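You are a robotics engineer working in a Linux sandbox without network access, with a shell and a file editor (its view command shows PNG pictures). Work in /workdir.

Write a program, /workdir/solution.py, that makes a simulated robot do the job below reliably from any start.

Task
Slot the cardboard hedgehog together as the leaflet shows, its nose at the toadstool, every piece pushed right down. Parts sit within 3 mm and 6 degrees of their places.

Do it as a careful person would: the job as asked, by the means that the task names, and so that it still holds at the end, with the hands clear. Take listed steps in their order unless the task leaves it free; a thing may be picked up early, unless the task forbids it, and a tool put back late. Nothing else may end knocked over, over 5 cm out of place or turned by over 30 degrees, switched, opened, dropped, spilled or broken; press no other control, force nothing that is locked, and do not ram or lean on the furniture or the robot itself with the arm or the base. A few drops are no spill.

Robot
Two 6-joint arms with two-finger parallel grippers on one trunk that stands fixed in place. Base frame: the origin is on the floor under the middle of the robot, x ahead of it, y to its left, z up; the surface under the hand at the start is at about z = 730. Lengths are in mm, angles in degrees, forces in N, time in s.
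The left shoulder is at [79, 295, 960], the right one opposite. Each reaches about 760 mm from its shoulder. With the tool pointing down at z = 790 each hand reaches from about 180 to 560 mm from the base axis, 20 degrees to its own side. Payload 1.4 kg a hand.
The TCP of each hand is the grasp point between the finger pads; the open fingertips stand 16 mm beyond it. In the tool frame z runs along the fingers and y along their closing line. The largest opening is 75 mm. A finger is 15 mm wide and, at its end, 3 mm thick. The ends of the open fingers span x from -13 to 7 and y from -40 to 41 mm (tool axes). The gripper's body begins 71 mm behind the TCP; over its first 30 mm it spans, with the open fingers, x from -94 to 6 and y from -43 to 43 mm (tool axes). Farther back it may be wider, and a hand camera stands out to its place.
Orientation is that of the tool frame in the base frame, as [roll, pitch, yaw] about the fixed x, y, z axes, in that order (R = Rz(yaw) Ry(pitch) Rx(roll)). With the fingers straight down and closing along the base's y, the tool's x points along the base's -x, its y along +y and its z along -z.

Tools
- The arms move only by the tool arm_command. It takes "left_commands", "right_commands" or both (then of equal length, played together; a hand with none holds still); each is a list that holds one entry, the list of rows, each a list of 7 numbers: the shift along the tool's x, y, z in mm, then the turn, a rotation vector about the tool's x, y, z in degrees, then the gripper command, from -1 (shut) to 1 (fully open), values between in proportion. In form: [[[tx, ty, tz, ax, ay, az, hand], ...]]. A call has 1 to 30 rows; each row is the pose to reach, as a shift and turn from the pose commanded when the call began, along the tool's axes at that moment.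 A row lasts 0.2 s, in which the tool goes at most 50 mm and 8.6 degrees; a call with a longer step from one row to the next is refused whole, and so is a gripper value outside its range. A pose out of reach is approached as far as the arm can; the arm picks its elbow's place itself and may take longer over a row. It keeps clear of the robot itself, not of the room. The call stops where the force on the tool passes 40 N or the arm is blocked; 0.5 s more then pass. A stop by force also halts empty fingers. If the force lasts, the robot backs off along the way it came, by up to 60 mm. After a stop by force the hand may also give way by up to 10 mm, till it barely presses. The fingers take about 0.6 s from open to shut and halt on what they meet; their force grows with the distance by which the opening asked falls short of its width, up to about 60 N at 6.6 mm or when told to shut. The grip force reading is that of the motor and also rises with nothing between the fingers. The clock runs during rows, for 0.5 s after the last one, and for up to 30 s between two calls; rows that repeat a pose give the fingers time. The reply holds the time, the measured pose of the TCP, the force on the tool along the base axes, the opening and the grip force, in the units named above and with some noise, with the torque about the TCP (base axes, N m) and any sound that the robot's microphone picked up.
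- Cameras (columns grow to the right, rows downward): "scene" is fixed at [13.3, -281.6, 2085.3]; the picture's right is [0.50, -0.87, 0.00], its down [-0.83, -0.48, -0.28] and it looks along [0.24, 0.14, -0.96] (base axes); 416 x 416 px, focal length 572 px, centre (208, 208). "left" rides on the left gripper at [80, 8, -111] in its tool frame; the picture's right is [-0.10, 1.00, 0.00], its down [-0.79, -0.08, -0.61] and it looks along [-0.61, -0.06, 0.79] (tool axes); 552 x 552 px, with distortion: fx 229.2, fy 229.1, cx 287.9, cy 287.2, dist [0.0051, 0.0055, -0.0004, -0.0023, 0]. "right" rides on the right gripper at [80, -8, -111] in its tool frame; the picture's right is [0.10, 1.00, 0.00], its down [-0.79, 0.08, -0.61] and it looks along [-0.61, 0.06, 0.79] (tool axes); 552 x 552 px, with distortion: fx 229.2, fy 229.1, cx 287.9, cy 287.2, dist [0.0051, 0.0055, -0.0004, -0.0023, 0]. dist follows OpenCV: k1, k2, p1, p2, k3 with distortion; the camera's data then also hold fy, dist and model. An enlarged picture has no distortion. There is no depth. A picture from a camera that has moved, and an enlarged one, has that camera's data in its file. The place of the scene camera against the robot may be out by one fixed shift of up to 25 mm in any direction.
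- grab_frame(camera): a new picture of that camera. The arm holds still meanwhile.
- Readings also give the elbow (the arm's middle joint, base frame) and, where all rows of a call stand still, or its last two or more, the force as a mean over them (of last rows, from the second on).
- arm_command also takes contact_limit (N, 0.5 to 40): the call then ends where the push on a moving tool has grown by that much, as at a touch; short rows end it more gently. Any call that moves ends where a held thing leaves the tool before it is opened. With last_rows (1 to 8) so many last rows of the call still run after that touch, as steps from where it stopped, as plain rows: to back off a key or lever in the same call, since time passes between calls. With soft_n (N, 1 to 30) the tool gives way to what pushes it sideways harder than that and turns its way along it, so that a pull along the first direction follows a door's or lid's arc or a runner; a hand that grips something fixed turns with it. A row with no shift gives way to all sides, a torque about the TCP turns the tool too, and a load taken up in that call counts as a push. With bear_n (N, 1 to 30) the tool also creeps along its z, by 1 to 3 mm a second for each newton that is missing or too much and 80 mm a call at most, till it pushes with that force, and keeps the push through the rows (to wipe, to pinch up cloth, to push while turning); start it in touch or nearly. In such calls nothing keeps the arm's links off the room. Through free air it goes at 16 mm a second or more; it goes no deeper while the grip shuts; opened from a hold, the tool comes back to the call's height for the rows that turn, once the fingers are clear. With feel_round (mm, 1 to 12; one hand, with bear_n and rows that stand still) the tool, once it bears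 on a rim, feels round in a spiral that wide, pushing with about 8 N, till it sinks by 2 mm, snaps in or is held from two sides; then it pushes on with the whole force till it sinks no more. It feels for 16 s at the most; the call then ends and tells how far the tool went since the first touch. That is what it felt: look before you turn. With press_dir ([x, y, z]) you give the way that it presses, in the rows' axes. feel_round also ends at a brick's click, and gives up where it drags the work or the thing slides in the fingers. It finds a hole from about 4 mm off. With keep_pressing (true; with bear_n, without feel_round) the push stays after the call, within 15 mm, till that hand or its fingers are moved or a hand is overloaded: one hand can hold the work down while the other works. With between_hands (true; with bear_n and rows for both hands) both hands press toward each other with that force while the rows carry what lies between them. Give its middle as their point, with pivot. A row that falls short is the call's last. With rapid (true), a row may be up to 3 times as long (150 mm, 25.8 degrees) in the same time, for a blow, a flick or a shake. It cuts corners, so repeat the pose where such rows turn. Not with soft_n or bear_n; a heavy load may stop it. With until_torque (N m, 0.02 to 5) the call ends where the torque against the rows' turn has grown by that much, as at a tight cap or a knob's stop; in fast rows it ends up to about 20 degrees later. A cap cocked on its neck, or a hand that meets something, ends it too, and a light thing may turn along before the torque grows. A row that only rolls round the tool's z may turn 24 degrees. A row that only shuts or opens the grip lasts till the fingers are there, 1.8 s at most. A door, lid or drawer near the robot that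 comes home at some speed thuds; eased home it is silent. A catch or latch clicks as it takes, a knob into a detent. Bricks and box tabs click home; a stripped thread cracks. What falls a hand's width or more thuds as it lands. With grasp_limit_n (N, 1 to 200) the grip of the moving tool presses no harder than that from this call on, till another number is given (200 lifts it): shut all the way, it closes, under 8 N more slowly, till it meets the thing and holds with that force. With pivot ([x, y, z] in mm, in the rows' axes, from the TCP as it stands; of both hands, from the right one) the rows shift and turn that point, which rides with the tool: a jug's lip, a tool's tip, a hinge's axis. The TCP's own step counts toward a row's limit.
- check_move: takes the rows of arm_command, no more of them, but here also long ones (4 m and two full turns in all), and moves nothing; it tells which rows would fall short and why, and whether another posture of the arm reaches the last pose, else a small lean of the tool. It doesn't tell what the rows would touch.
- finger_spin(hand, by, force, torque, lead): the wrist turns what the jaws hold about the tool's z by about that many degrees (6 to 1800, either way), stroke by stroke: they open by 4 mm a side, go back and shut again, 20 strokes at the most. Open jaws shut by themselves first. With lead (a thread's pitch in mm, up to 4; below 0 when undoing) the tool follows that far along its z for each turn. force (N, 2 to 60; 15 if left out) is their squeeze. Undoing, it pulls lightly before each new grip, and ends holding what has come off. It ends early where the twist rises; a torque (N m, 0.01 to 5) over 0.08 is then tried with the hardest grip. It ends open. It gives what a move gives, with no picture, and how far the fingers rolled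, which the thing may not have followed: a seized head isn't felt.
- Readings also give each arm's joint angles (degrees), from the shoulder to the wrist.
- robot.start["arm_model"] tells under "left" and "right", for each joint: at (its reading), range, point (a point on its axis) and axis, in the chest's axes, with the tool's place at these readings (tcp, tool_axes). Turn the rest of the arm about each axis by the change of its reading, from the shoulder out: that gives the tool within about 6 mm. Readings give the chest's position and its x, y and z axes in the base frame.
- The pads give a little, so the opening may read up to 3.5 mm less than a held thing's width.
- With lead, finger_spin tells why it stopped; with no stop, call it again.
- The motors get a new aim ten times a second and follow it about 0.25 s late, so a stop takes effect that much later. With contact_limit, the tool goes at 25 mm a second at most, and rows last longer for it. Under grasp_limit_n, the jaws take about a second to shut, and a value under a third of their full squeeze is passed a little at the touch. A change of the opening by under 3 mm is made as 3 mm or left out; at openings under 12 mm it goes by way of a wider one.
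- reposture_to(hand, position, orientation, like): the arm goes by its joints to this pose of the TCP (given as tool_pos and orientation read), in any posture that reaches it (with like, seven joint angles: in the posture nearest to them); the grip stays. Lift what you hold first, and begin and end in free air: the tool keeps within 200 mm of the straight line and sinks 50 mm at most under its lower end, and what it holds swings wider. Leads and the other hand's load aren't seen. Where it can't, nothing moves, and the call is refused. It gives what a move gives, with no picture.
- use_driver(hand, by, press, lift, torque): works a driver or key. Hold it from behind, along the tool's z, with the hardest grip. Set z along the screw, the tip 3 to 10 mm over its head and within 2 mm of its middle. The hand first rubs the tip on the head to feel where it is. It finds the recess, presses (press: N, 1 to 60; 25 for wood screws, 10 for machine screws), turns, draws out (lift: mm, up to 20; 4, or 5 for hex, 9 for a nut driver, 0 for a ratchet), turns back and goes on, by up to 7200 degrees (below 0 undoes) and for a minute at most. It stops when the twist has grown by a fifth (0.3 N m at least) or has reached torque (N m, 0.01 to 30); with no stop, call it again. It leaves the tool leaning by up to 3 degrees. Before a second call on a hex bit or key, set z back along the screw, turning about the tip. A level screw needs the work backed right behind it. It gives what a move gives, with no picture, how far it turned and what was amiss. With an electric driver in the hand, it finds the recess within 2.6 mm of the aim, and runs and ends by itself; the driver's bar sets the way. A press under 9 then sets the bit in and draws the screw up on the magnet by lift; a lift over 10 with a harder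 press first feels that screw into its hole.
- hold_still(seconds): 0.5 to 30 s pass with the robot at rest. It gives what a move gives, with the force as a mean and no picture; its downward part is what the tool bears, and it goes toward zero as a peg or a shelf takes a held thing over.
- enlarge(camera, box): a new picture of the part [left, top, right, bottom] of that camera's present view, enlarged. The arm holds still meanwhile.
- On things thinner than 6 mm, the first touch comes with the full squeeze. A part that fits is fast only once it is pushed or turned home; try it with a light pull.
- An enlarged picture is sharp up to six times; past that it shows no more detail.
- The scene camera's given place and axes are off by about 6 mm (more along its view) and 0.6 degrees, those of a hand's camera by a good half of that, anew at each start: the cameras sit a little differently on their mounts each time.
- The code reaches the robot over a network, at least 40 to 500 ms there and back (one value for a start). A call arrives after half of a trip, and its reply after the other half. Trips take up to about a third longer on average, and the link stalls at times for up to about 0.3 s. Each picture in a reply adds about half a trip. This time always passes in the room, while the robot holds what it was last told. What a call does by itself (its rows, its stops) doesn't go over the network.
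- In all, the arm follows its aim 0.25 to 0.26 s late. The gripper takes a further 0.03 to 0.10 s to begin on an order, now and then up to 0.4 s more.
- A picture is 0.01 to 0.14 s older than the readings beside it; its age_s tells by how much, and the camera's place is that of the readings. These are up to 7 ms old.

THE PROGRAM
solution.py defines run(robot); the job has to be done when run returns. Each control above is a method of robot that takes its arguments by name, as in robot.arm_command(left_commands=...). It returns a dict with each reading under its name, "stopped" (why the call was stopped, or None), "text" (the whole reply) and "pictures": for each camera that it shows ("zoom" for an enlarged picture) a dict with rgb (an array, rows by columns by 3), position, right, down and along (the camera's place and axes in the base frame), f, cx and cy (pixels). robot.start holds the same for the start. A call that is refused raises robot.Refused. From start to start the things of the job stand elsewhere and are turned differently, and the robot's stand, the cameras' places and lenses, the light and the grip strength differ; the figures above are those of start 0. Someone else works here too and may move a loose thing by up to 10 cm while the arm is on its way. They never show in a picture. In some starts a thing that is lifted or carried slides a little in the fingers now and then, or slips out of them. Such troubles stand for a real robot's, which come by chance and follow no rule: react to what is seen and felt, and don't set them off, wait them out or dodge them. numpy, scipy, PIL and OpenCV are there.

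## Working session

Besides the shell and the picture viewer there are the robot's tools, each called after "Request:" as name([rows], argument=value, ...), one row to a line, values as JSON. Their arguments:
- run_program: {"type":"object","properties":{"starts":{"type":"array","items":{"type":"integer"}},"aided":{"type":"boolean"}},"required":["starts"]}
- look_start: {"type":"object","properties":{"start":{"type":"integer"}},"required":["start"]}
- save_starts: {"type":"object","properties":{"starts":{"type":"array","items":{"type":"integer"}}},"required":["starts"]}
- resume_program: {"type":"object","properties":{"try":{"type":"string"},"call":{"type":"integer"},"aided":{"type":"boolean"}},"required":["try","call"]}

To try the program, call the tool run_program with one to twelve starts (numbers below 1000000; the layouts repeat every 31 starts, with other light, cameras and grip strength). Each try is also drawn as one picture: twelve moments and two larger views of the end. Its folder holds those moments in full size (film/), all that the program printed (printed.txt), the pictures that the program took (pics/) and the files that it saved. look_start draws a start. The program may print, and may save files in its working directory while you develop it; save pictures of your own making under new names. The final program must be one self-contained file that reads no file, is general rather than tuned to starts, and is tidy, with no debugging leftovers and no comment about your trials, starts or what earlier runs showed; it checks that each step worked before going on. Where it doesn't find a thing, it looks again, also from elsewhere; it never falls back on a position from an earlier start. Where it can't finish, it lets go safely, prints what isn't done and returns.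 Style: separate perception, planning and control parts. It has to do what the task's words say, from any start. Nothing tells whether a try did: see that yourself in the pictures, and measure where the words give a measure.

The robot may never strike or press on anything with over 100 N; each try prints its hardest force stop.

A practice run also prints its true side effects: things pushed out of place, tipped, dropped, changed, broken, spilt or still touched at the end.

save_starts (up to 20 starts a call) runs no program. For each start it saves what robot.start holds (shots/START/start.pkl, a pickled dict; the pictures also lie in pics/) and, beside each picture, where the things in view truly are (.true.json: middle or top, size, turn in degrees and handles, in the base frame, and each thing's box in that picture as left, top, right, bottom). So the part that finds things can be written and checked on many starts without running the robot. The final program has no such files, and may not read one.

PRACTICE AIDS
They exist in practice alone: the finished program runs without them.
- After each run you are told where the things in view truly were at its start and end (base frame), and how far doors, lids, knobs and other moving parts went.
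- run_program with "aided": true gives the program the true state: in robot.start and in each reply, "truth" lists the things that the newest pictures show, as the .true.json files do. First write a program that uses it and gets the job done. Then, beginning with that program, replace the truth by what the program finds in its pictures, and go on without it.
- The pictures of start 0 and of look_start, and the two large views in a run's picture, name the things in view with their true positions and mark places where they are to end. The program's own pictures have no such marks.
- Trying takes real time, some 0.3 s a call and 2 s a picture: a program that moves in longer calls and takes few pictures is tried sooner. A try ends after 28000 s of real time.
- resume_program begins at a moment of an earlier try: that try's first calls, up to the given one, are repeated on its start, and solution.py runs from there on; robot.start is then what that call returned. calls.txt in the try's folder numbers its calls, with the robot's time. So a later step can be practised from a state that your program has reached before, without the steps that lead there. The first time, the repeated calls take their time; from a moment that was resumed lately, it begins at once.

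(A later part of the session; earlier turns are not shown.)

Request:
run_program(starts=[5])

```text
start 5: the program crashed; ended at 482 s after 311 calls; force stops 0; side effects: hog rib is still touched; picture: runs/015_start5/film.png
truly, at the start (base frame, mm): leg arch middle [500.0, 260.0, 778.0], turned -90.0 degrees; leg arch middle [500.0, -360.0, 778.0], turned -90.0 degrees; hedgehog flank middle [350.0, -43.0, 773.0], turned -90.0 degrees; hedgehog flank middle [295.0, -43.0, 773.0], turned -90.0 degrees; yellow spiny rib middle [500.0, 170.0, 777.0], turned -90.0 degrees; orange spiny rib middle [500.0, 125.0, 781.0], turned -90.0 degrees; red spiny rib middle [335.0, 215.0, 785.0], turned -90.0 degrees; brown spiny rib middle [335.0, 125.0, 788.0], turned -90.0 degrees; brown spiny rib middle [335.0, -315.0, 788.0], turned -90.0 degrees; red spiny rib middle [335.0, -225.0, 785.0], turned -90.0 degrees; orange spiny rib middle [500.0, -270.0, 781.0], turned -90.0 degrees; yellow spiny rib middle [335.0, -270.0, 777.0], turned -90.0 degrees; ear piece middle [500.0, 215.0, 775.0], turned -90.0 degrees; nose piece middle [500.0, -225.0, 767.0], turned -90.0 degrees; card apple middle [335.0, -360.0, 783.0], turned 0.0 degrees; card toadstool middle [335.0, 260.0, 776.0], turned 0.0 degrees
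truly, at the end (base frame, mm): leg arch middle [474.0, 4.0, 785.0], turned -90.0 degrees; leg arch middle [474.0, -111.0, 785.0], turned -90.0 degrees; hedgehog flank middle [485.0, -35.0, 813.0], turned -90.0 degrees; hedgehog flank middle [463.0, -35.0, 813.0], turned -90.0 degrees; yellow spiny rib middle [474.0, 15.0, 832.0], turned -91.0 degrees; orange spiny rib middle [474.0, -8.0, 836.0], turned -90.0 degrees; red spiny rib middle [474.0, -31.0, 840.0], turned -90.0 degrees; brown spiny rib middle [475.0, -54.0, 844.0], turned -90.0 degrees; brown spiny rib middle [475.0, -77.0, 844.0], turned -90.0 degrees; red spiny rib middle [469.0, -100.0, 856.0], turned -90.0 degrees; orange spiny rib middle [375.0, -112.0, 784.0], turned -99.0 degrees; yellow spiny rib middle [335.0, -269.0, 777.0], turned -90.0 degrees; ear piece middle [500.0, 215.0, 775.0], turned -90.0 degrees; nose piece middle [500.0, -225.0, 767.0], turned -90.0 degrees; card apple middle [335.0, -360.0, 783.0], turned 0.0 degrees; hedgehog board middle [415.0, -50.0, 747.0], turned -90.0 degrees
.5 -2.2  5.6 -0.1  1.4 -0.1] [ 36.   147.     0.39   0.54] [0.09 0.23 0.15 0.05 0.06 0.06]
measure yellow rib [ 0.1 -0.1  0.1 -3.5  0.  -2.4] [0.91 0.04 0.29 0.1  0.3  0.06] [0.3]
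left look [ 0.6  3.3 -5.7 -0.2 -1.4  0. ] [ 44.   165.     0.66   0.75] [0.07 0.1  0.1  0.02 0.04 0.04]
left look [ 0.9  1.3 -0.6 -0.1 -0.2 -0. ] [ 38.   222.     0.63   0.7 ] [0.02 0.05 0.05 0.01 0.03 0.02]
took [ 1.  -1.6  0.3 -0.8 -0.3  0.3] 4.6
left look [ 2.2 -6.8  2.5  0.5  1.5 -0.1] [107.    36.     0.89   0.47] [0.13 0.65 0.42 0.1  0.1  0.09]
  at [-0.5 -7.8 43.9  0.3  1.6 -0.3] [0.3, 0.3, 0.0]
right look [ 5.3 -3.2  0.1  0.1  1.3 -0.1] [ 43.   100.     0.33   0.79] [0.64 0.44 0.33 0.06 0.1  0.02]
measure yellow rib [ 0.6  0.4  0.4  0.3 -0.3  0.5] [0.02 0.04 0.04 0.07 0.05 0.05] [0.87 0.66]
left look [-2.2 -4.1  1.1  0.4  0.3  0.2] [111.    59.     0.87   0.41] [0.13 0.4  0.27 0.06 0.07 0.06]
  at [-1.9 -1.5 33.9  0.6  0.3  0.2] [0.2, -1.1, -0.9]
  steered [ 1.7 -0.7 14.2 -0.5 -0.6 -0.2] [-0.2, 1.0, 2.5]
  steered [ 1.3 -0.6 11.7 -0.  -1.2  0.3] [-0.7, 0.1, 6.1]
  steered [-3.1  2.3 -1.8  0.4  0.4  0. ] [-0.6, -0.5, 8.2]
left look [-0.2 -2.8  3.8  0.4 -0.2  1. ] [100.    95.     0.85   0.63] [0.1  0.2  0.21 0.04 0.08 0.04]
  at [-3.1  2.4  3.   0.8  0.2  0.9] [-0.6, -0.5, 8.2]
  steered [ 1.4  2.   5.7  0.4 -0.9  0.6] [-3.3, 0.7, 3.8]
right look [-0.7 -1.4 -0.8  0.2 -0.2  0.1] [ 16.   123.     0.94   0.85] [0.65 0.4  0.29 0.05 0.11 0.02]
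measure yellow rib [ 0.2 -1.2  0.4  0.   1.2 -1.1] [0.04 0.19 0.21 0.12 0.09 0.09] [0.8]
===== yellow rib right 17.4 [ 2.  0. 31.] [ 0.17  0.   -0.98]
post left [-76.  30. 278.] [ 0.34 -0.59 -0.73] [ 39.  11.  89.  35.  75. -14.]
right look [ 2.5  0.7 -3.2 -0.5 -0.6  0.6] [ 42.   246.     0.9    0.85] [0.21 0.25 0.27 0.03 0.08 0.02]
measure yellow rib [0. 0. 0. 0. 0. 0.] [2.  2.  0.3 1.5 0.3 1.5] [0.]
right look [ 0.3  0.5  0.6 -0.2 -0.1 -0. ] [ 26.   217.     0.92   0.87] [0.16 0.23 0.24 0.03 0.07 0.02]
Traceback (most recent call last):
  File "solution.py", line 1156, in run
    b.fit(plan)
    ~~~~~^^^^^^
  File "solution.py", line 1033, in fit
    grip = self.take(plan)
  File "solution.py", line 1018, in take
    raise Trouble(f"the fingers missed the {piece.name}")
<run_path>.Trouble: the fingers missed the yellow rib
```

```bash
cd /workdir; cat runs/015_start5/printed.txt | head -215 | tail -205
```

```text
measure leg arch [-0.1 -0.1 -0.   0.   0.1  0.1] [0.1  0.05 0.2  0.11 0.23 0.07] [0.55]
left look [ 0.8 -0.1 -0.1 -0.  -0.  -0. ] [ 29.   246.     1.     0.76] [0.15 0.11 0.1  0.04 0.05 0.02]
left look [-0.2  1.  -0.  -0.  -0.1  0.2] [ 27.   257.     1.     0.77] [0.13 0.1  0.09 0.03 0.05 0.02]
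took [-0.8  0.1 -1.  -0.1  0.  -0.2] 3.9
left look [-1.   0.9 -1.8  0.4  0.3 -0. ] [255.   332.     0.97   0.8 ] [0.08 0.08 0.05 0.02 0.02 0.01]
  at [-1.8 -0.2 26.6  0.3 -0.1 -0.2] [-5.6, 5.0, -0.7]
right look [1.4 4.4 1.4 0.3 0.2 0.1] [212.   333.     1.     0.93] [0.09 0.06 0.11 0.01 0.02 0.01]
measure leg arch [-0.1  0.1  0.6  0.  -0.1  0.1] [0.02 0.02 0.03 0.04 0.05 0.04] [0.87 0.79]
left look [ 0.2 -1.   0.1  0.1 -0.  -0.2] [249.   296.     1.     0.76] [0.07 0.07 0.05 0.02 0.02 0.01]
  at [-0.3 -2.4 14.6 -7.9  0.1 -0.3] [0.6, 0.4, -1.2]
  steered [-1.5 11.7  4.9 -6.8  0.6  0.1] [-1.9, -0.7, 0.7]
  steered [-2.8  6.9 -0.3  1.4  0.4  0. ] [-2.5, 2.1, 2.8]
  steered [-3.3  6.5 -1.5  1.6  0.4 -0. ] [0.0, 0.0, 7.9]
left look [ 1.8  3.1 -3.  -0.9 -0.9  0.1] [104.    59.     0.88   0.39] [0.16 0.27 0.14 0.06 0.07 0.02]
  at [ 1.   7.4 -3.1  0.7 -0.5  0.1] [0.0, 0.0, 7.9]
  steered [ 0.7  6.3  0.3  1.2 -0.  -0. ] [0.2, 1.8, 0.8]
right look [-0.1 -0.1  1.3 -0.1  0.   0. ] [ 92.   344.     0.35   0.8 ] [0.15 0.09 0.14 0.02 0.03 0.01]
measure leg arch [-1.5  7.7  1.  -0.1  0.   0.2] [0.08 0.16 0.13 0.1  0.06 0.08] [0.9]
===== leg arch right 22.6 [ 2.  0. 43.] [ 0.17  0.   -0.98]
post left [-39.  79. 222.] [ 0.17 -0.66 -0.73] [ 30.  17.  91.  37.  63. -37.]
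right look [ 2.5 -7.4 -0.4  0.6 -0.1  0.3] [ 42.   167.     1.     0.93] [0.32 0.35 0.23 0.06 0.09 0.02]
measure leg arch [ 0.   1.8  0.   3.2 -0.  -3.4] [0.28 0.05 0.3  0.19 0.3  0.08] [0.18]
right look [ 0.4  0.4  0.5 -0.1  0.1  0. ] [ 27.  136.    1.    0.9] [0.24 0.32 0.19 0.06 0.09 0.02]
right look [-0.6 -2.4 -0.2 -0.2 -0.1 -0.2] [ 18.   132.     1.     0.88] [0.22 0.31 0.19 0.05 0.09 0.02]
took [-0.2 -9.  -0.6 -2.  -0.   1.6] 4.1
right look [ 1.7  2.   3.3 -0.4  1.1 -0.3] [193.   214.     0.81   0.4 ] [0.13 0.13 0.12 0.03 0.04 0.01]
  at [-1.3  2.5 28.7 -0.5  1.  -0.2] [0.3, -0.1, 0.8]
left look [ 4.5 -2.3  6.3  1.   1.4  0.2] [137.   211.     0.93   0.59] [0.24 0.19 0.22 0.03 0.06 0.01]
measure leg arch [1.7 0.8 0.9 0.5 1.2 0.3] [0.02 0.04 0.03 0.05 0.06 0.06] [0.87 0.56]
right look [-1.2  1.8  0.7 -0.3 -0.  -0. ] [180.   184.     0.88   0.34] [0.11 0.13 0.12 0.03 0.04 0.01]
  at [-1.7  2.6 15.2  7.7  0.1  0. ] [-2.4, -0.4, 0.0]
  steered [ 0.6 -4.  11.3  8.1 -0.1 -0.4] [1.3, 2.7, 3.2]
  steered [-0.2  0.3 10.7 -0.2 -0.4  0.1] [-2.7, -0.9, 7.4]
  steered [ 0.3 -1.5  9.6 -0.1 -0.3 -0. ] [-3.3, -0.9, 11.9]
right look [ 0.4  1.3  1.1  0.2 -0.2  0. ] [153.   169.     0.8    0.39] [0.11 0.15 0.13 0.03 0.05 0.02]
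  at [ 1.3  0.4 11.5  0.  -0.6 -0. ] [-3.3, -0.9, 11.9]
  steered [ 2.5  0.4 13.2  0.6 -0.5 -0.1] [3.8, 2.5, 5.1]
left look [ 0.2 -7.   1.   0.2  0.  -0. ] [117.   242.     1.     0.45] [0.28 0.36 0.2  0.03 0.07 0.01]
measure leg arch [-1.  -0.1  4.2  0.3 -2.7  0.1] [0.09 0.52 0.31 0.97 0.29 0.43] [0.07]
CK 1 call 69
===== flank right 22.2 [-1.  0. 21.] [ 0.17  0.   -0.98]
post left [-65. 141. 256.] [ 0.34 -0.59 -0.73] [ 25.  -1. 107.  33.  68. -27.]
right look [ 0.9 -6.9 -1.4  0.4  0.5 -0.3] [130.   125.     0.97   0.18] [0.12 0.32 0.18 0.06 0.04 0.03]
measure flank [ 0.3 -4.9  0.2  0.5  0.2 -0.5] [0.24 0.09 0.24 0.23 0.11 0.03] [0.62]
right look [-0.5 -0.7 -1.1  0.3 -0.2  0.1] [84.   85.    0.95  0.15] [0.13 0.36 0.15 0.09 0.05 0.04]
right look [-1.2  2.   0.1 -0.3 -0.3  0.1] [87.   90.    1.    0.17] [0.11 0.29 0.13 0.07 0.05 0.04]
took [ 3.  -0.5  0.9 -0.5 -0.1  0.2] 4.3
right look [ 3.7 10.4 -3.2  0.   0.6  0.1] [131.   227.     0.99   0.3 ] [0.21 0.23 0.12 0.05 0.06 0.02]
  at [ 1.9 10.4 38.7  0.2  0.5 -0. ] [-0.4, -0.4, 0.4]
left look [-3.5 -1.5  7.7  1.7  0.1  0.3] [110.   210.     0.85   0.37] [0.22 0.13 0.27 0.03 0.05 0.01]
measure flank [ 0.1 -5.3  4.5  0.6  0.3 -0.1] [0.07 0.03 0.04 0.03 0.04 0.02] [0.24 0.5 ]
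right look [-1.1 -0.3  0.4 -0.  -0.4  0.1] [130.   288.     0.41   0.59] [0.13 0.12 0.09 0.03 0.03 0.01]
  at [-1.4  1.4 26.2  0.1 -0.2  0.5] [2.0, 0.8, 0.0]
  steered [ 1.3  1.1 14.6  0.3 -0.4 -0.2] [1.9, 0.8, 3.6]
  steered [ 1.6  3.4 12.5  1.1 -0.4  0.1] [2.6, 2.0, 7.3]
  steered [ 0.1  6.7 10.8  1.8 -0.3  0.2] [0.9, -1.2, 11.4]
right look [ 0.6 -0.5  2.2  0.2 -0.1 -0. ] [122.   250.     0.39   0.66] [0.14 0.11 0.08 0.03 0.04 0.02]
  at [ 0.7  7.5 13.4  2.  -0.5  0.1] [0.9, -1.2, 11.4]
  steered [ 2.5  4.9 15.1  1.8 -0.7  0.3] [2.5, 1.4, 5.9]
left look [-0.5  0.1  0.8  0.   0.   0.1] [112.   223.     0.76   0.37] [0.22 0.14 0.31 0.03 0.05 0.01]
measure flank [-0.2  2.5  2.7  1.1  2.1  0.4] [0.11 0.06 0.1  0.05 0.03 0.02] [0.66]
===== flank right 22.3 [-1.  0. 21.] [ 0.17  0.   -0.98]
post left [-50. 155. 257.] [ 0.18 -0.66 -0.73] [ 17.   6.  99.  43.  54. -48.]
right look [-2.  -1.9 -2.2 -0.  -0.4 -0.1] [ 73.   274.     0.01   0.81] [0.21 0.12 0.11 0.04 0.06 0.02]
measure flank [ 0.8  0.3 -0.1 -0.2 -1.2 -0.2] [0.13 0.09 0.18 0.25 0.12 0.03] [0.56]
right look [ 0.4 -0.2  0.1  0.1  0.   0. ] [ 67.   223.     0.03   0.78] [0.15 0.09 0.08 0.03 0.05 0.02]
right look [-0.5  1.  -0.3 -0.  -0.   0.2] [ 67.   240.     0.03   0.79] [0.14 0.08 0.07 0.03 0.05 0.02]
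took [ 0.3  0.2  0.1 -0.2  0.1 -0.1] 4.2
right look [ 0.6  2.6  0.5 -0.2  0.3  0.1] [131.   322.     0.44   0.6 ] [0.14 0.13 0.08 0.03 0.03 0.01]
  at [ 2.3  2.8 41.7  0.1 -0.2  0.1] [-1.4, 0.6, 0.6]
left look [-0.1  4.4 -6.  -1.2 -0.4 -0.2] [174.   256.     0.8    0.42] [0.22 0.12 0.2  0.03 0.04 0.01]
measure flank [ 0.1 -0.3  5.2  1.5  0.5 -0. ] [0.11 0.02 0.06 0.03 0.05 0.01] [0.49 0.52]
right look [ 0.6 -1.8 -0.   0.1 -0.  -0.2] [126.   325.     0.36   0.63] [0.12 0.11 0.07 0.03 0.03 0.01]
  at [-0.1 -0.5 26.9  0.2 -0.1 -0.2] [-5.3, -2.7, -0.2]
  steered [-0.   2.5 16.8  0.4 -0.5  0.4] [1.7, 0.3, 4.0]
  steered [ 1.   1.3 15.9  0.7 -0.4 -0.1] [-1.2, -0.8, 8.8]
  steered [-0.4  2.7 14.4  0.9 -0.4  0. ] [-1.5, -1.2, 13.5]
right look [ 0.2  0.3  2.1  0.1 -0.2  0. ] [119.   314.     0.38   0.64] [0.11 0.1  0.07 0.03 0.03 0.01]
  at [ 0.1  3.8 17.   0.9 -0.8  0. ] [-1.5, -1.2, 13.5]
  steered [ 2.   1.2 18.1  0.9 -0.8 -0.1] [0.1, 0.1, 6.5]
left look [-0.4  0.8 -1.1 -0.2 -0.1  0. ] [175.   258.     0.76   0.42] [0.23 0.13 0.19 0.03 0.05 0.01]
measure flank [ 0.5 -1.2 14.2  0.   0.7 -0.1] [0.69 0.16 0.47 0.09 0.11 0.03] [0.36]
CK 2 call 121
===== brown rib left 21.5 [ 6.  0. 44.] [ 0.5   0.   -0.87]
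post right [ -40. -159.  291.] [ 0.17  0.66 -0.73] [  2.  15.  78.  72.  49. -69.]
left look [ 1.1  1.  -7.9  0.2 -0.5 -0.1] [104.   471.     0.58   0.65] [0.07 0.09 0.09 0.02 0.03 0.01]
measure brown rib [-0.2 -0.2  0.1 -0.4  0.2 -0. ] [0.08 0.07 0.13 0.08 0.15 0.07] [0.86]
left look [ 0.4 -0.9  0.3 -0.  -0.1 -0.2] [ 98.   375.     0.79   0.67] [0.05 0.08 0.08 0.02 0.03 0.02]
left look [ 0.4 -0.   0.3 -0.1  0.1  0. ] [109.   362.     0.73   0.65] [0.05 0.07 0.08 0.02 0.03 0.02]
took [-0.1  1.  -0.9 -0.4  0.1  0.5] 4.5
left look [ 2.6 -3.5  2.4  0.2  1.  -0.1] [101.    41.     1.     0.68] [0.35 0.34 0.21 0.06 0.1  0.03]
  at [-0.3 -4.5 46.9  0.1  0.9  0.2] [-3.0, 2.8, -2.1]
right look [ 1.9 -5.4  0.8 -0.1  0.6  0.3] [134.   294.     0.25   0.83] [0.27 0.17 0.24 0.04 0.05 0.01]
measure brown rib [ 0.   0.2 -0.  -0.1 -0.4  0.2] [0.03 0.04 0.03 0.04 0.03 0.04] [0.66 0.52]
left look [-1.2 -1.  -0.3 -0.   0.1 -0.3] [119.    47.     0.99   0.55] [0.29 0.33 0.19 0.06 0.1  0.03]
  at [-1.6 -0.2 31.2  0.3  0.5  0.1] [1.1, -1.4, 0.8]
  steered [ 2.3  0.3 23.8 -0.5 -1.1 -0.1] [-1.4, 0.0, 5.9]
  steered [ 1.8 -2.5 22.6 -1.  -1.  -0.2] [-1.0, -0.4, 10.1]
  steered [ 0.9 -2.2 20.6 -1.  -0.8 -0.2] [-2.0, 0.2, 15.6]
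left look [-2.1 -1.2 -0.2  0.7 -0.3  0.5] [27.   31.    0.89  0.35] [0.63 0.43 0.3  0.07 0.16 0.15]
  at [-0.6 -1.2 20.9 -0.4 -1.1  0.3] [-2.0, 0.2, 15.6]
  steered [ 1.5 -1.7 23.3 -1.  -1.1 -0.5] [-5.0, 3.3, 6.6]
right look [ 0.1 -0.2 -0.4  0.1  0.  -0. ] [119.   293.     0.37   0.84] [0.26 0.16 0.23 0.04 0.05 0.01]
measure brown rib [-1.  -1.6 -1.1 -0.2 -0.8 -0.5] [0.13 0.67 0.69 0.92 0.36 0.38] [0.02]
===== brown rib right 21.8 [ 8.  0. 45.] [ 0.26  0.   -0.97]
post left [-76.  98. 291.] [ 0.34 -0.59 -0.73] [ 31.   3.  94.  41.  71. -21.]
right look [ 4.1 -2.  -3.4  0.  -0.4  0.3] [ 84.   179.     0.95   0.88] [0.19 0.2  0.26 0.03 0.07 0.02]
measure brown rib [-2.2  1.3  0.   1.2 -0.1  0.6] [0.71 0.04 0.3  0.06 0.29 0.05] [0.14]
right look [ 0.1 -0.9 -0.1 -0.1 -0.1 -0. ] [ 59.   116.     0.98   0.83] [0.17 0.26 0.28 0.03 0.08 0.02]
right look [ 0.1 -0.7 -0.1 -0.1  0.1 -0.3] [49.   96.    0.96  0.89] [0.18 0.27 0.31 0.04 0.09 0.03]
took [-2.3 -6.8 -0.9 -2.   0.6 -0.6] 4.5
right look [-1.2  1.7 -0.  -0.3  0.6  0. ] [104.   190.     0.55   0.91] [0.31 0.29 0.18 0.05 0.07 0.01]
  at [-2.7  1.8 44.9 -0.3  0.4  0. ] [-1.7, -1.2, 0.9]
left look [ 1.5  8.5  5.1 -0.3  0.5 -0.1] [ 76.   333.     0.78   0.62] [0.33 0.13 0.32 0.02 0.06 0.01]
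measure brown rib [ 6.4  0.4 -1.5 -0.  -1.  -0. ] [0.04 0.03 0.04 0.03 0.04 0.04] [0.22 0.52]
right look [-1.   1.8  0.2 -0.  -0.1  0.2] [ 96.   198.     0.54   0.93] [0.28 0.26 0.17 0.05 0.07 0.01]
  at [ 2.4  3.  39.6  0.3 -0.7  0.1] [1.8, 1.2, 2.7]
  steered [ 9.6  5.1 37.   1.7 -2.6  0.3] [2.1, 0.7, 10.5]
  steered [11.4  8.3 35.3  2.2 -3.8  0.1] [1.0, 0.2, 13.5]
  steered [ 7.9  4.1 24.1  1.5 -2.3  0.1] [-2.3, -1.8, 15.9]
right look [ 1.7  0.2  3.1  0.2  0.2 -0. ] [101.   141.     0.61   0.82] [0.35 0.28 0.18 0.05 0.09 0.01]
  at [ 8.9  5.  27.   1.7 -2.2  0. ] [-2.3, -1.8, 15.9]
  steered [ 8.2  7.4 28.4  1.9 -2.7  0.1] [-1.7, -1.7, 9.2]
left look [-0.4  0.2 -0.4 -0.  -0.1  0. ] [ 82.   343.     0.78   0.59] [0.31 0.14 0.3  0.02 0.06 0.01]
measure brown rib [-0.8  2.2 -0.   1.3  1.7 -0.2] [0.21 0.69 0.73 0.47 0.31 0.31] [0.09]
CK 3 call 173
===== red rib left 21.3 [ 4.  0. 47.] [ 0.42  0.   -0.91]
post right [ -77. -121.  287.] [ 0.34  0.59 -0.73] [ 12.  -2. 100.  49.  58. -40.]
left look [ 6.3 -1.1 -9.3 -0.4 -0.8 -0.2] [ 60.   513.     0.43   0.78] [0.08 0.1  0.09 0.02 0.03 0.01]
measure red rib [ 0.  -0.1 -0.  -0.2  0.1  0.1] [0.08 0.03 0.14 0.06 0.24 0.03] [0.8]
left look [ 1.3  0.5  0.2  0.  -0.   0.2] [ 63.   400.     0.44   0.8 ] [0.07 0.1  0.09 0.03 0.03 0.02]
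left look [-0.2 -0.2 -0.4 -0.  -0.1 -0.1] [ 54.   401.     0.8    0.73] [0.07 0.09 0.09 0.02 0.03 0.02]
took [-1.4 -0.3 -1.4 -0.2 -0.1 -0.3] 4.3
left look [ 1.3 -2.1  0.7 -0.1  1.2 -0.2] [126.    78.     0.99   0.41] [0.39 0.38 0.21 0.07 0.11 0.02]
  at [-2.4 -3.6 44.5 -0.1  1.3 -0.5] [-1.8, 1.7, -0.9]
right look [ 2.  -0.4 -0.8  0.6  0.5 -0. ] [ 99.   354.     0.53   0.75] [0.26 0.39 0.27 0.03 0.05 0.01]
measure red rib [-0.5  0.4  2.6  0.4 -0.1  0.2] [0.03 0.03 0.03 0.04 0.04 0.03] [0.44 0.63]
left look [-1.5 -2.3 -0.4  0.2 -0.  -0.2] [129.    60.     0.98   0.42] [0.3  0.38 0.19 0.07 0.09 0.03]
  at [-0.5 -0.9 31.1  0.4  0.1 -0.1] [1.6, -1.3, 0.2]
  steered [ 0.4 -1.6 14.6 -0.6 -0.1 -0.1] [1.1, -1.1, 3.0]
  steered [-0.1 -3.2 13.3 -0.6 -0.8 -0.4] [2.0, -2.6, 9.2]
  steered [-0.4 -2.6 11.4 -0.7 -0.4 -0.1] [-0.2, -1.3, 12.4]
left look [ 0.5  1.7  2.3 -0.3 -0.5  0. ] [130.    50.     0.97   0.38] [0.28 0.34 0.18 0.06 0.1  0.03]
  at [ 1.2 -1.8 15.2 -1.1 -0.9 -0.2] [-0.2, -1.3, 12.4]
  steered [ 1.2 -3.6 17.1 -0.7 -1.   0. ] [-5.2, 5.6, 3.2]
right look [-2.8  4.2 -1.9 -0.1 -0.5 -0.1] [ 85.   418.     0.38   0.85] [0.22 0.08 0.22 0.02 0.04 0.01]
measure red rib [-1.4  1.1 -0.5 -0.5 -0.5  0.3] [0.21 0.53 0.47 0.62 0.38 0.43] [0.06]
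===== red rib right 22.1 [ 5.  0. 48.] [ 0.17  0.   -0.98]
post left [-76.  75. 286.] [ 0.34 -0.59 -0.73] [ 35.   5.  93.  38.  75. -18.]
right look [-2.4  2.3  0.4  0.1 -0.4  0. ] [ 77.   624.     0.78   0.81] [0.1  0.1  0.07 0.02 0.03 0.01]
measure red rib [-0.1 -0.2  0.3  0.   0.2  0. ] [0.1  0.02 0.16 0.03 0.21 0.02] [0.72]
right look [ 0.3  0.9 -0.3 -0.1 -0.   0.1] [ 64.   538.     0.8    0.82] [0.07 0.07 0.06 0.02 0.03 0.01]
right look [-0.3 -0.2 -0.1 -0.  -0.   0. ] [ 58.   531.     0.88   0.8 ] [0.07 0.07 0.06 0.01 0.02 0.01]
took [-0.6 -0.4 -0.5  0.3  0.  -0.5] 4.3
right look [ 0.7 -7.1  0.8 -0.2  0.7 -0.2] [134.   236.     0.56   0.93] [0.33 0.27 0.17 0.05 0.07 0.01]
  at [-2.3 -7.6 47.4 -0.3  0.7 -0.1] [-1.1, -0.7, -0.4]
left look [-4.7  6.2 -0.9  0.1 -0.7  0.6] [ 58.   335.     0.29   0.88] [0.25 0.11 0.28 0.02 0.05 0.01]
measure red rib [ 3.1  0.4 -5.1 -0.1 -0.5  0.1] [0.04 0.02 0.03 0.03 0.04 0.04] [0.38 0.7 ]
right look [ 0.1 -0.1 -0.  -0.   0.  -0. ] [114.   245.     0.57   0.92] [0.31 0.25 0.15 0.04 0.07 0.01]
  at [-1.1  1.4 34.5 -0.   0.1  0.1] [-0.3, -0.2, 0.2]
  steered [-0.5 -1.4 11.  -0.   0.   0.1] [2.0, 0.5, 1.3]
  steered [-1.   0.6 10.1  0.1 -0.4  0.3] [1.8, 0.5, 7.5]
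  steered [-0.3 -1.   8.7  0.4 -0.2 -0.2] [0.9, 0.9, 12.7]
right look [-0.6  1.3  1.4  0.1 -0.1  0.2] [105.   228.     0.58   0.9 ] [0.28 0.2  0.14 0.04 0.07 0.01]
  at [-0.4  1.  10.6  0.4 -0.4  0.1] [0.9, 0.9, 12.7]
  steered [ 0.4  0.2 11.8  0.6 -0.6 -0.1] [-0.1, -0.1, 5.1]
left look [0.2 0.1 0.4 0.  0.  0. ] [ 62.   339.     0.29   0.91] [0.26 0.11 0.31 0.02 0.05 0.01]
measure red rib [-2.9  5.4 13.7  0.1 -0.   0.4] [0.11 0.19 0.15 0.11 0.09 0.11] [0.74]
CK 4 call 225
===== orange rib left 19.3 [ 7.  0. 40.] [ 0.34  0.   -0.94]
post right [-76. -98. 284.] [ 0.34  0.59 -0.73] [ 16.  -1. 100.  46.  61. -36.]
left look [ 9.1  0.3  7.1 -0.8  2.1 -0.8] [ 35.  105.    1.    0.4] [0.27 0.44 0.25 0.1  0.08 0.06]
measure orange rib [ 0.  -1.7  0.1 -3.   0.1 -1.2] [0.76 0.03 0.29 0.07 0.3  0.04] [0.56]
left look [ 1.8 -0.2 -1.1  0.2  0.7  0.7] [29.   93.    0.34  0.39] [0.24 0.32 0.19 0.1  0.1  0.06]
left look [ 0.  -1.9 -1.5  0.7 -0.2  0.8] [ 37.   104.     0.32   0.24] [0.19 0.27 0.16 0.09 0.09 0.03]
took [-0.4 -3.  -3.   0.3 -0.3  0.6] 4.4
left look [ 4.5 -3.3 -4.8  0.5 -0.1 -0.5] [115.   109.     0.48   0.72] [0.38 0.38 0.22 0.07 0.1  0.02]
  at [ 3.2 -4.1 39.3  0.6 -0.1 -0.6] [-0.2, 0.3, 1.5]
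right look [-0.7  3.7 -1.   0.3  0.1 -0. ] [ 81.   395.     0.33   0.93] [0.26 0.15 0.25 0.02 0.05 0.01]
measure orange rib [-6.   0.1  4.   0.4  8.1  0.1] [0.05 0.03 0.09 0.05 0.11 0.04] [0.09 0.59]
left look [ 0.3  0.8 -1.3  0.   0.2 -0.3] [121.    63.     0.9    0.25] [0.26 0.3  0.2  0.06 0.09 0.03]
  at [-0.8 -1.3 30.2 -0.   0.2 -0.2] [1.9, -2.0, 0.5]
  steered [ 0.6  1.7  9.7 -0.  -0.2  0.3] [-0.4, -0.1, 0.4]
  steered [-2.4 -0.8 -0.3  0.   0.2 -0.5] [1.6, -0.2, 2.9]
  steered [-2.5  2.3 -5.3  0.3  1.   0.3] [0.8, -0.6, 6.5]
left look [-1.6 -3.1  2.6  0.3 -0.3  0.2] [111.    65.     0.82   0.37] [0.22 0.27 0.19 0.06 0.09 0.03]
  at [-3.7  0.1 -2.   0.6  0.7  0.5] [0.8, -0.6, 6.5]
  steered [-1.2 -0.4  3.3 -0.3  0.2 -0.4] [-3.7, 2.6, 0.3]
right look [-1.   0.7 -0.8  0.  -0.2 -0. ] [ 70.   419.     0.34   0.91] [0.18 0.08 0.17 0.01 0.03 0.01]
measure orange rib [ 2.4 -0.5 -0.6  1.5 -0.5 -0.3] [0.17 0.39 0.39 0.35 0.25 0.3 ] [0.21]
===== orange rib right 21.5 [ 5.  0. 40.] [ 0.17  0.   -0.98]
post left [-109.   26.  282.] [ 0.48 -0.48 -0.73] [47.  3. 98. 31. 91.  2.]
right look [-1.7 -4.2  1.3  0.2  0.1  0.2] [ 62.   216.     1.     0.96] [0.24 0.19 0.17 0.04 0.07 0.01]
measure orange rib [-1.  -0.5  0.   2.1 -0.   0.9] [0.27 0.04 0.29 0.08 0.3  0.04] [0.3]
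right look [ 0.1  0.2  0.  -0.1 -0.  -0. ] [ 54.   183.     1.     0.95] [0.15 0.16 0.13 0.04 0.06 0.01]
right look [-0.2 -1.8 -0.2 -0.2 -0.1 -0.3] [ 52.   189.     1.     0.94] [0.14 0.15 0.12 0.04 0.05 0.01]
took [-0.7 -5.3 -0.  -1.3 -0.1 -0.4] 4.3
right look [ 0.4  1.1  0.4 -0.2  0.5  0. ] [120.   280.     0.62   0.91] [0.31 0.21 0.16 0.04 0.07 0.01]
  at [-1.5  1.  45.8 -0.3  0.4 -0.1] [0.9, 0.4, 1.5]
left look [-2.2 14.4 -5.7 -2.  -1.2 -0.4] [ 44.   317.     0.7    0.82] [0.26 0.18 0.38 0.03 0.05 0.02]
measure orange rib [ 6.5  0.3 -4.5 -0.4 -0.3  0.2] [0.04 0.03 0.04 0.04 0.05 0.05] [0.51 0.64]
right look [-0.6  1.2 -0.1 -0.  -0.   0.2] [116.   297.     0.61   0.93] [0.27 0.18 0.15 0.03 0.06 0.01]
  at [-0.7  0.6 32.9 -0.1  0.2  0.3] [2.1, 0.4, 0.6]
  steered [-0.1  0.2 10.7  0.3 -0.  -0.3] [-0.2, 0.3, 2.0]
  steered [-0.3  0.6  9.2  0.  -0.4  0.2] [0.6, -0.5, 7.1]
```

View /workdir/runs/015_start5/film.png

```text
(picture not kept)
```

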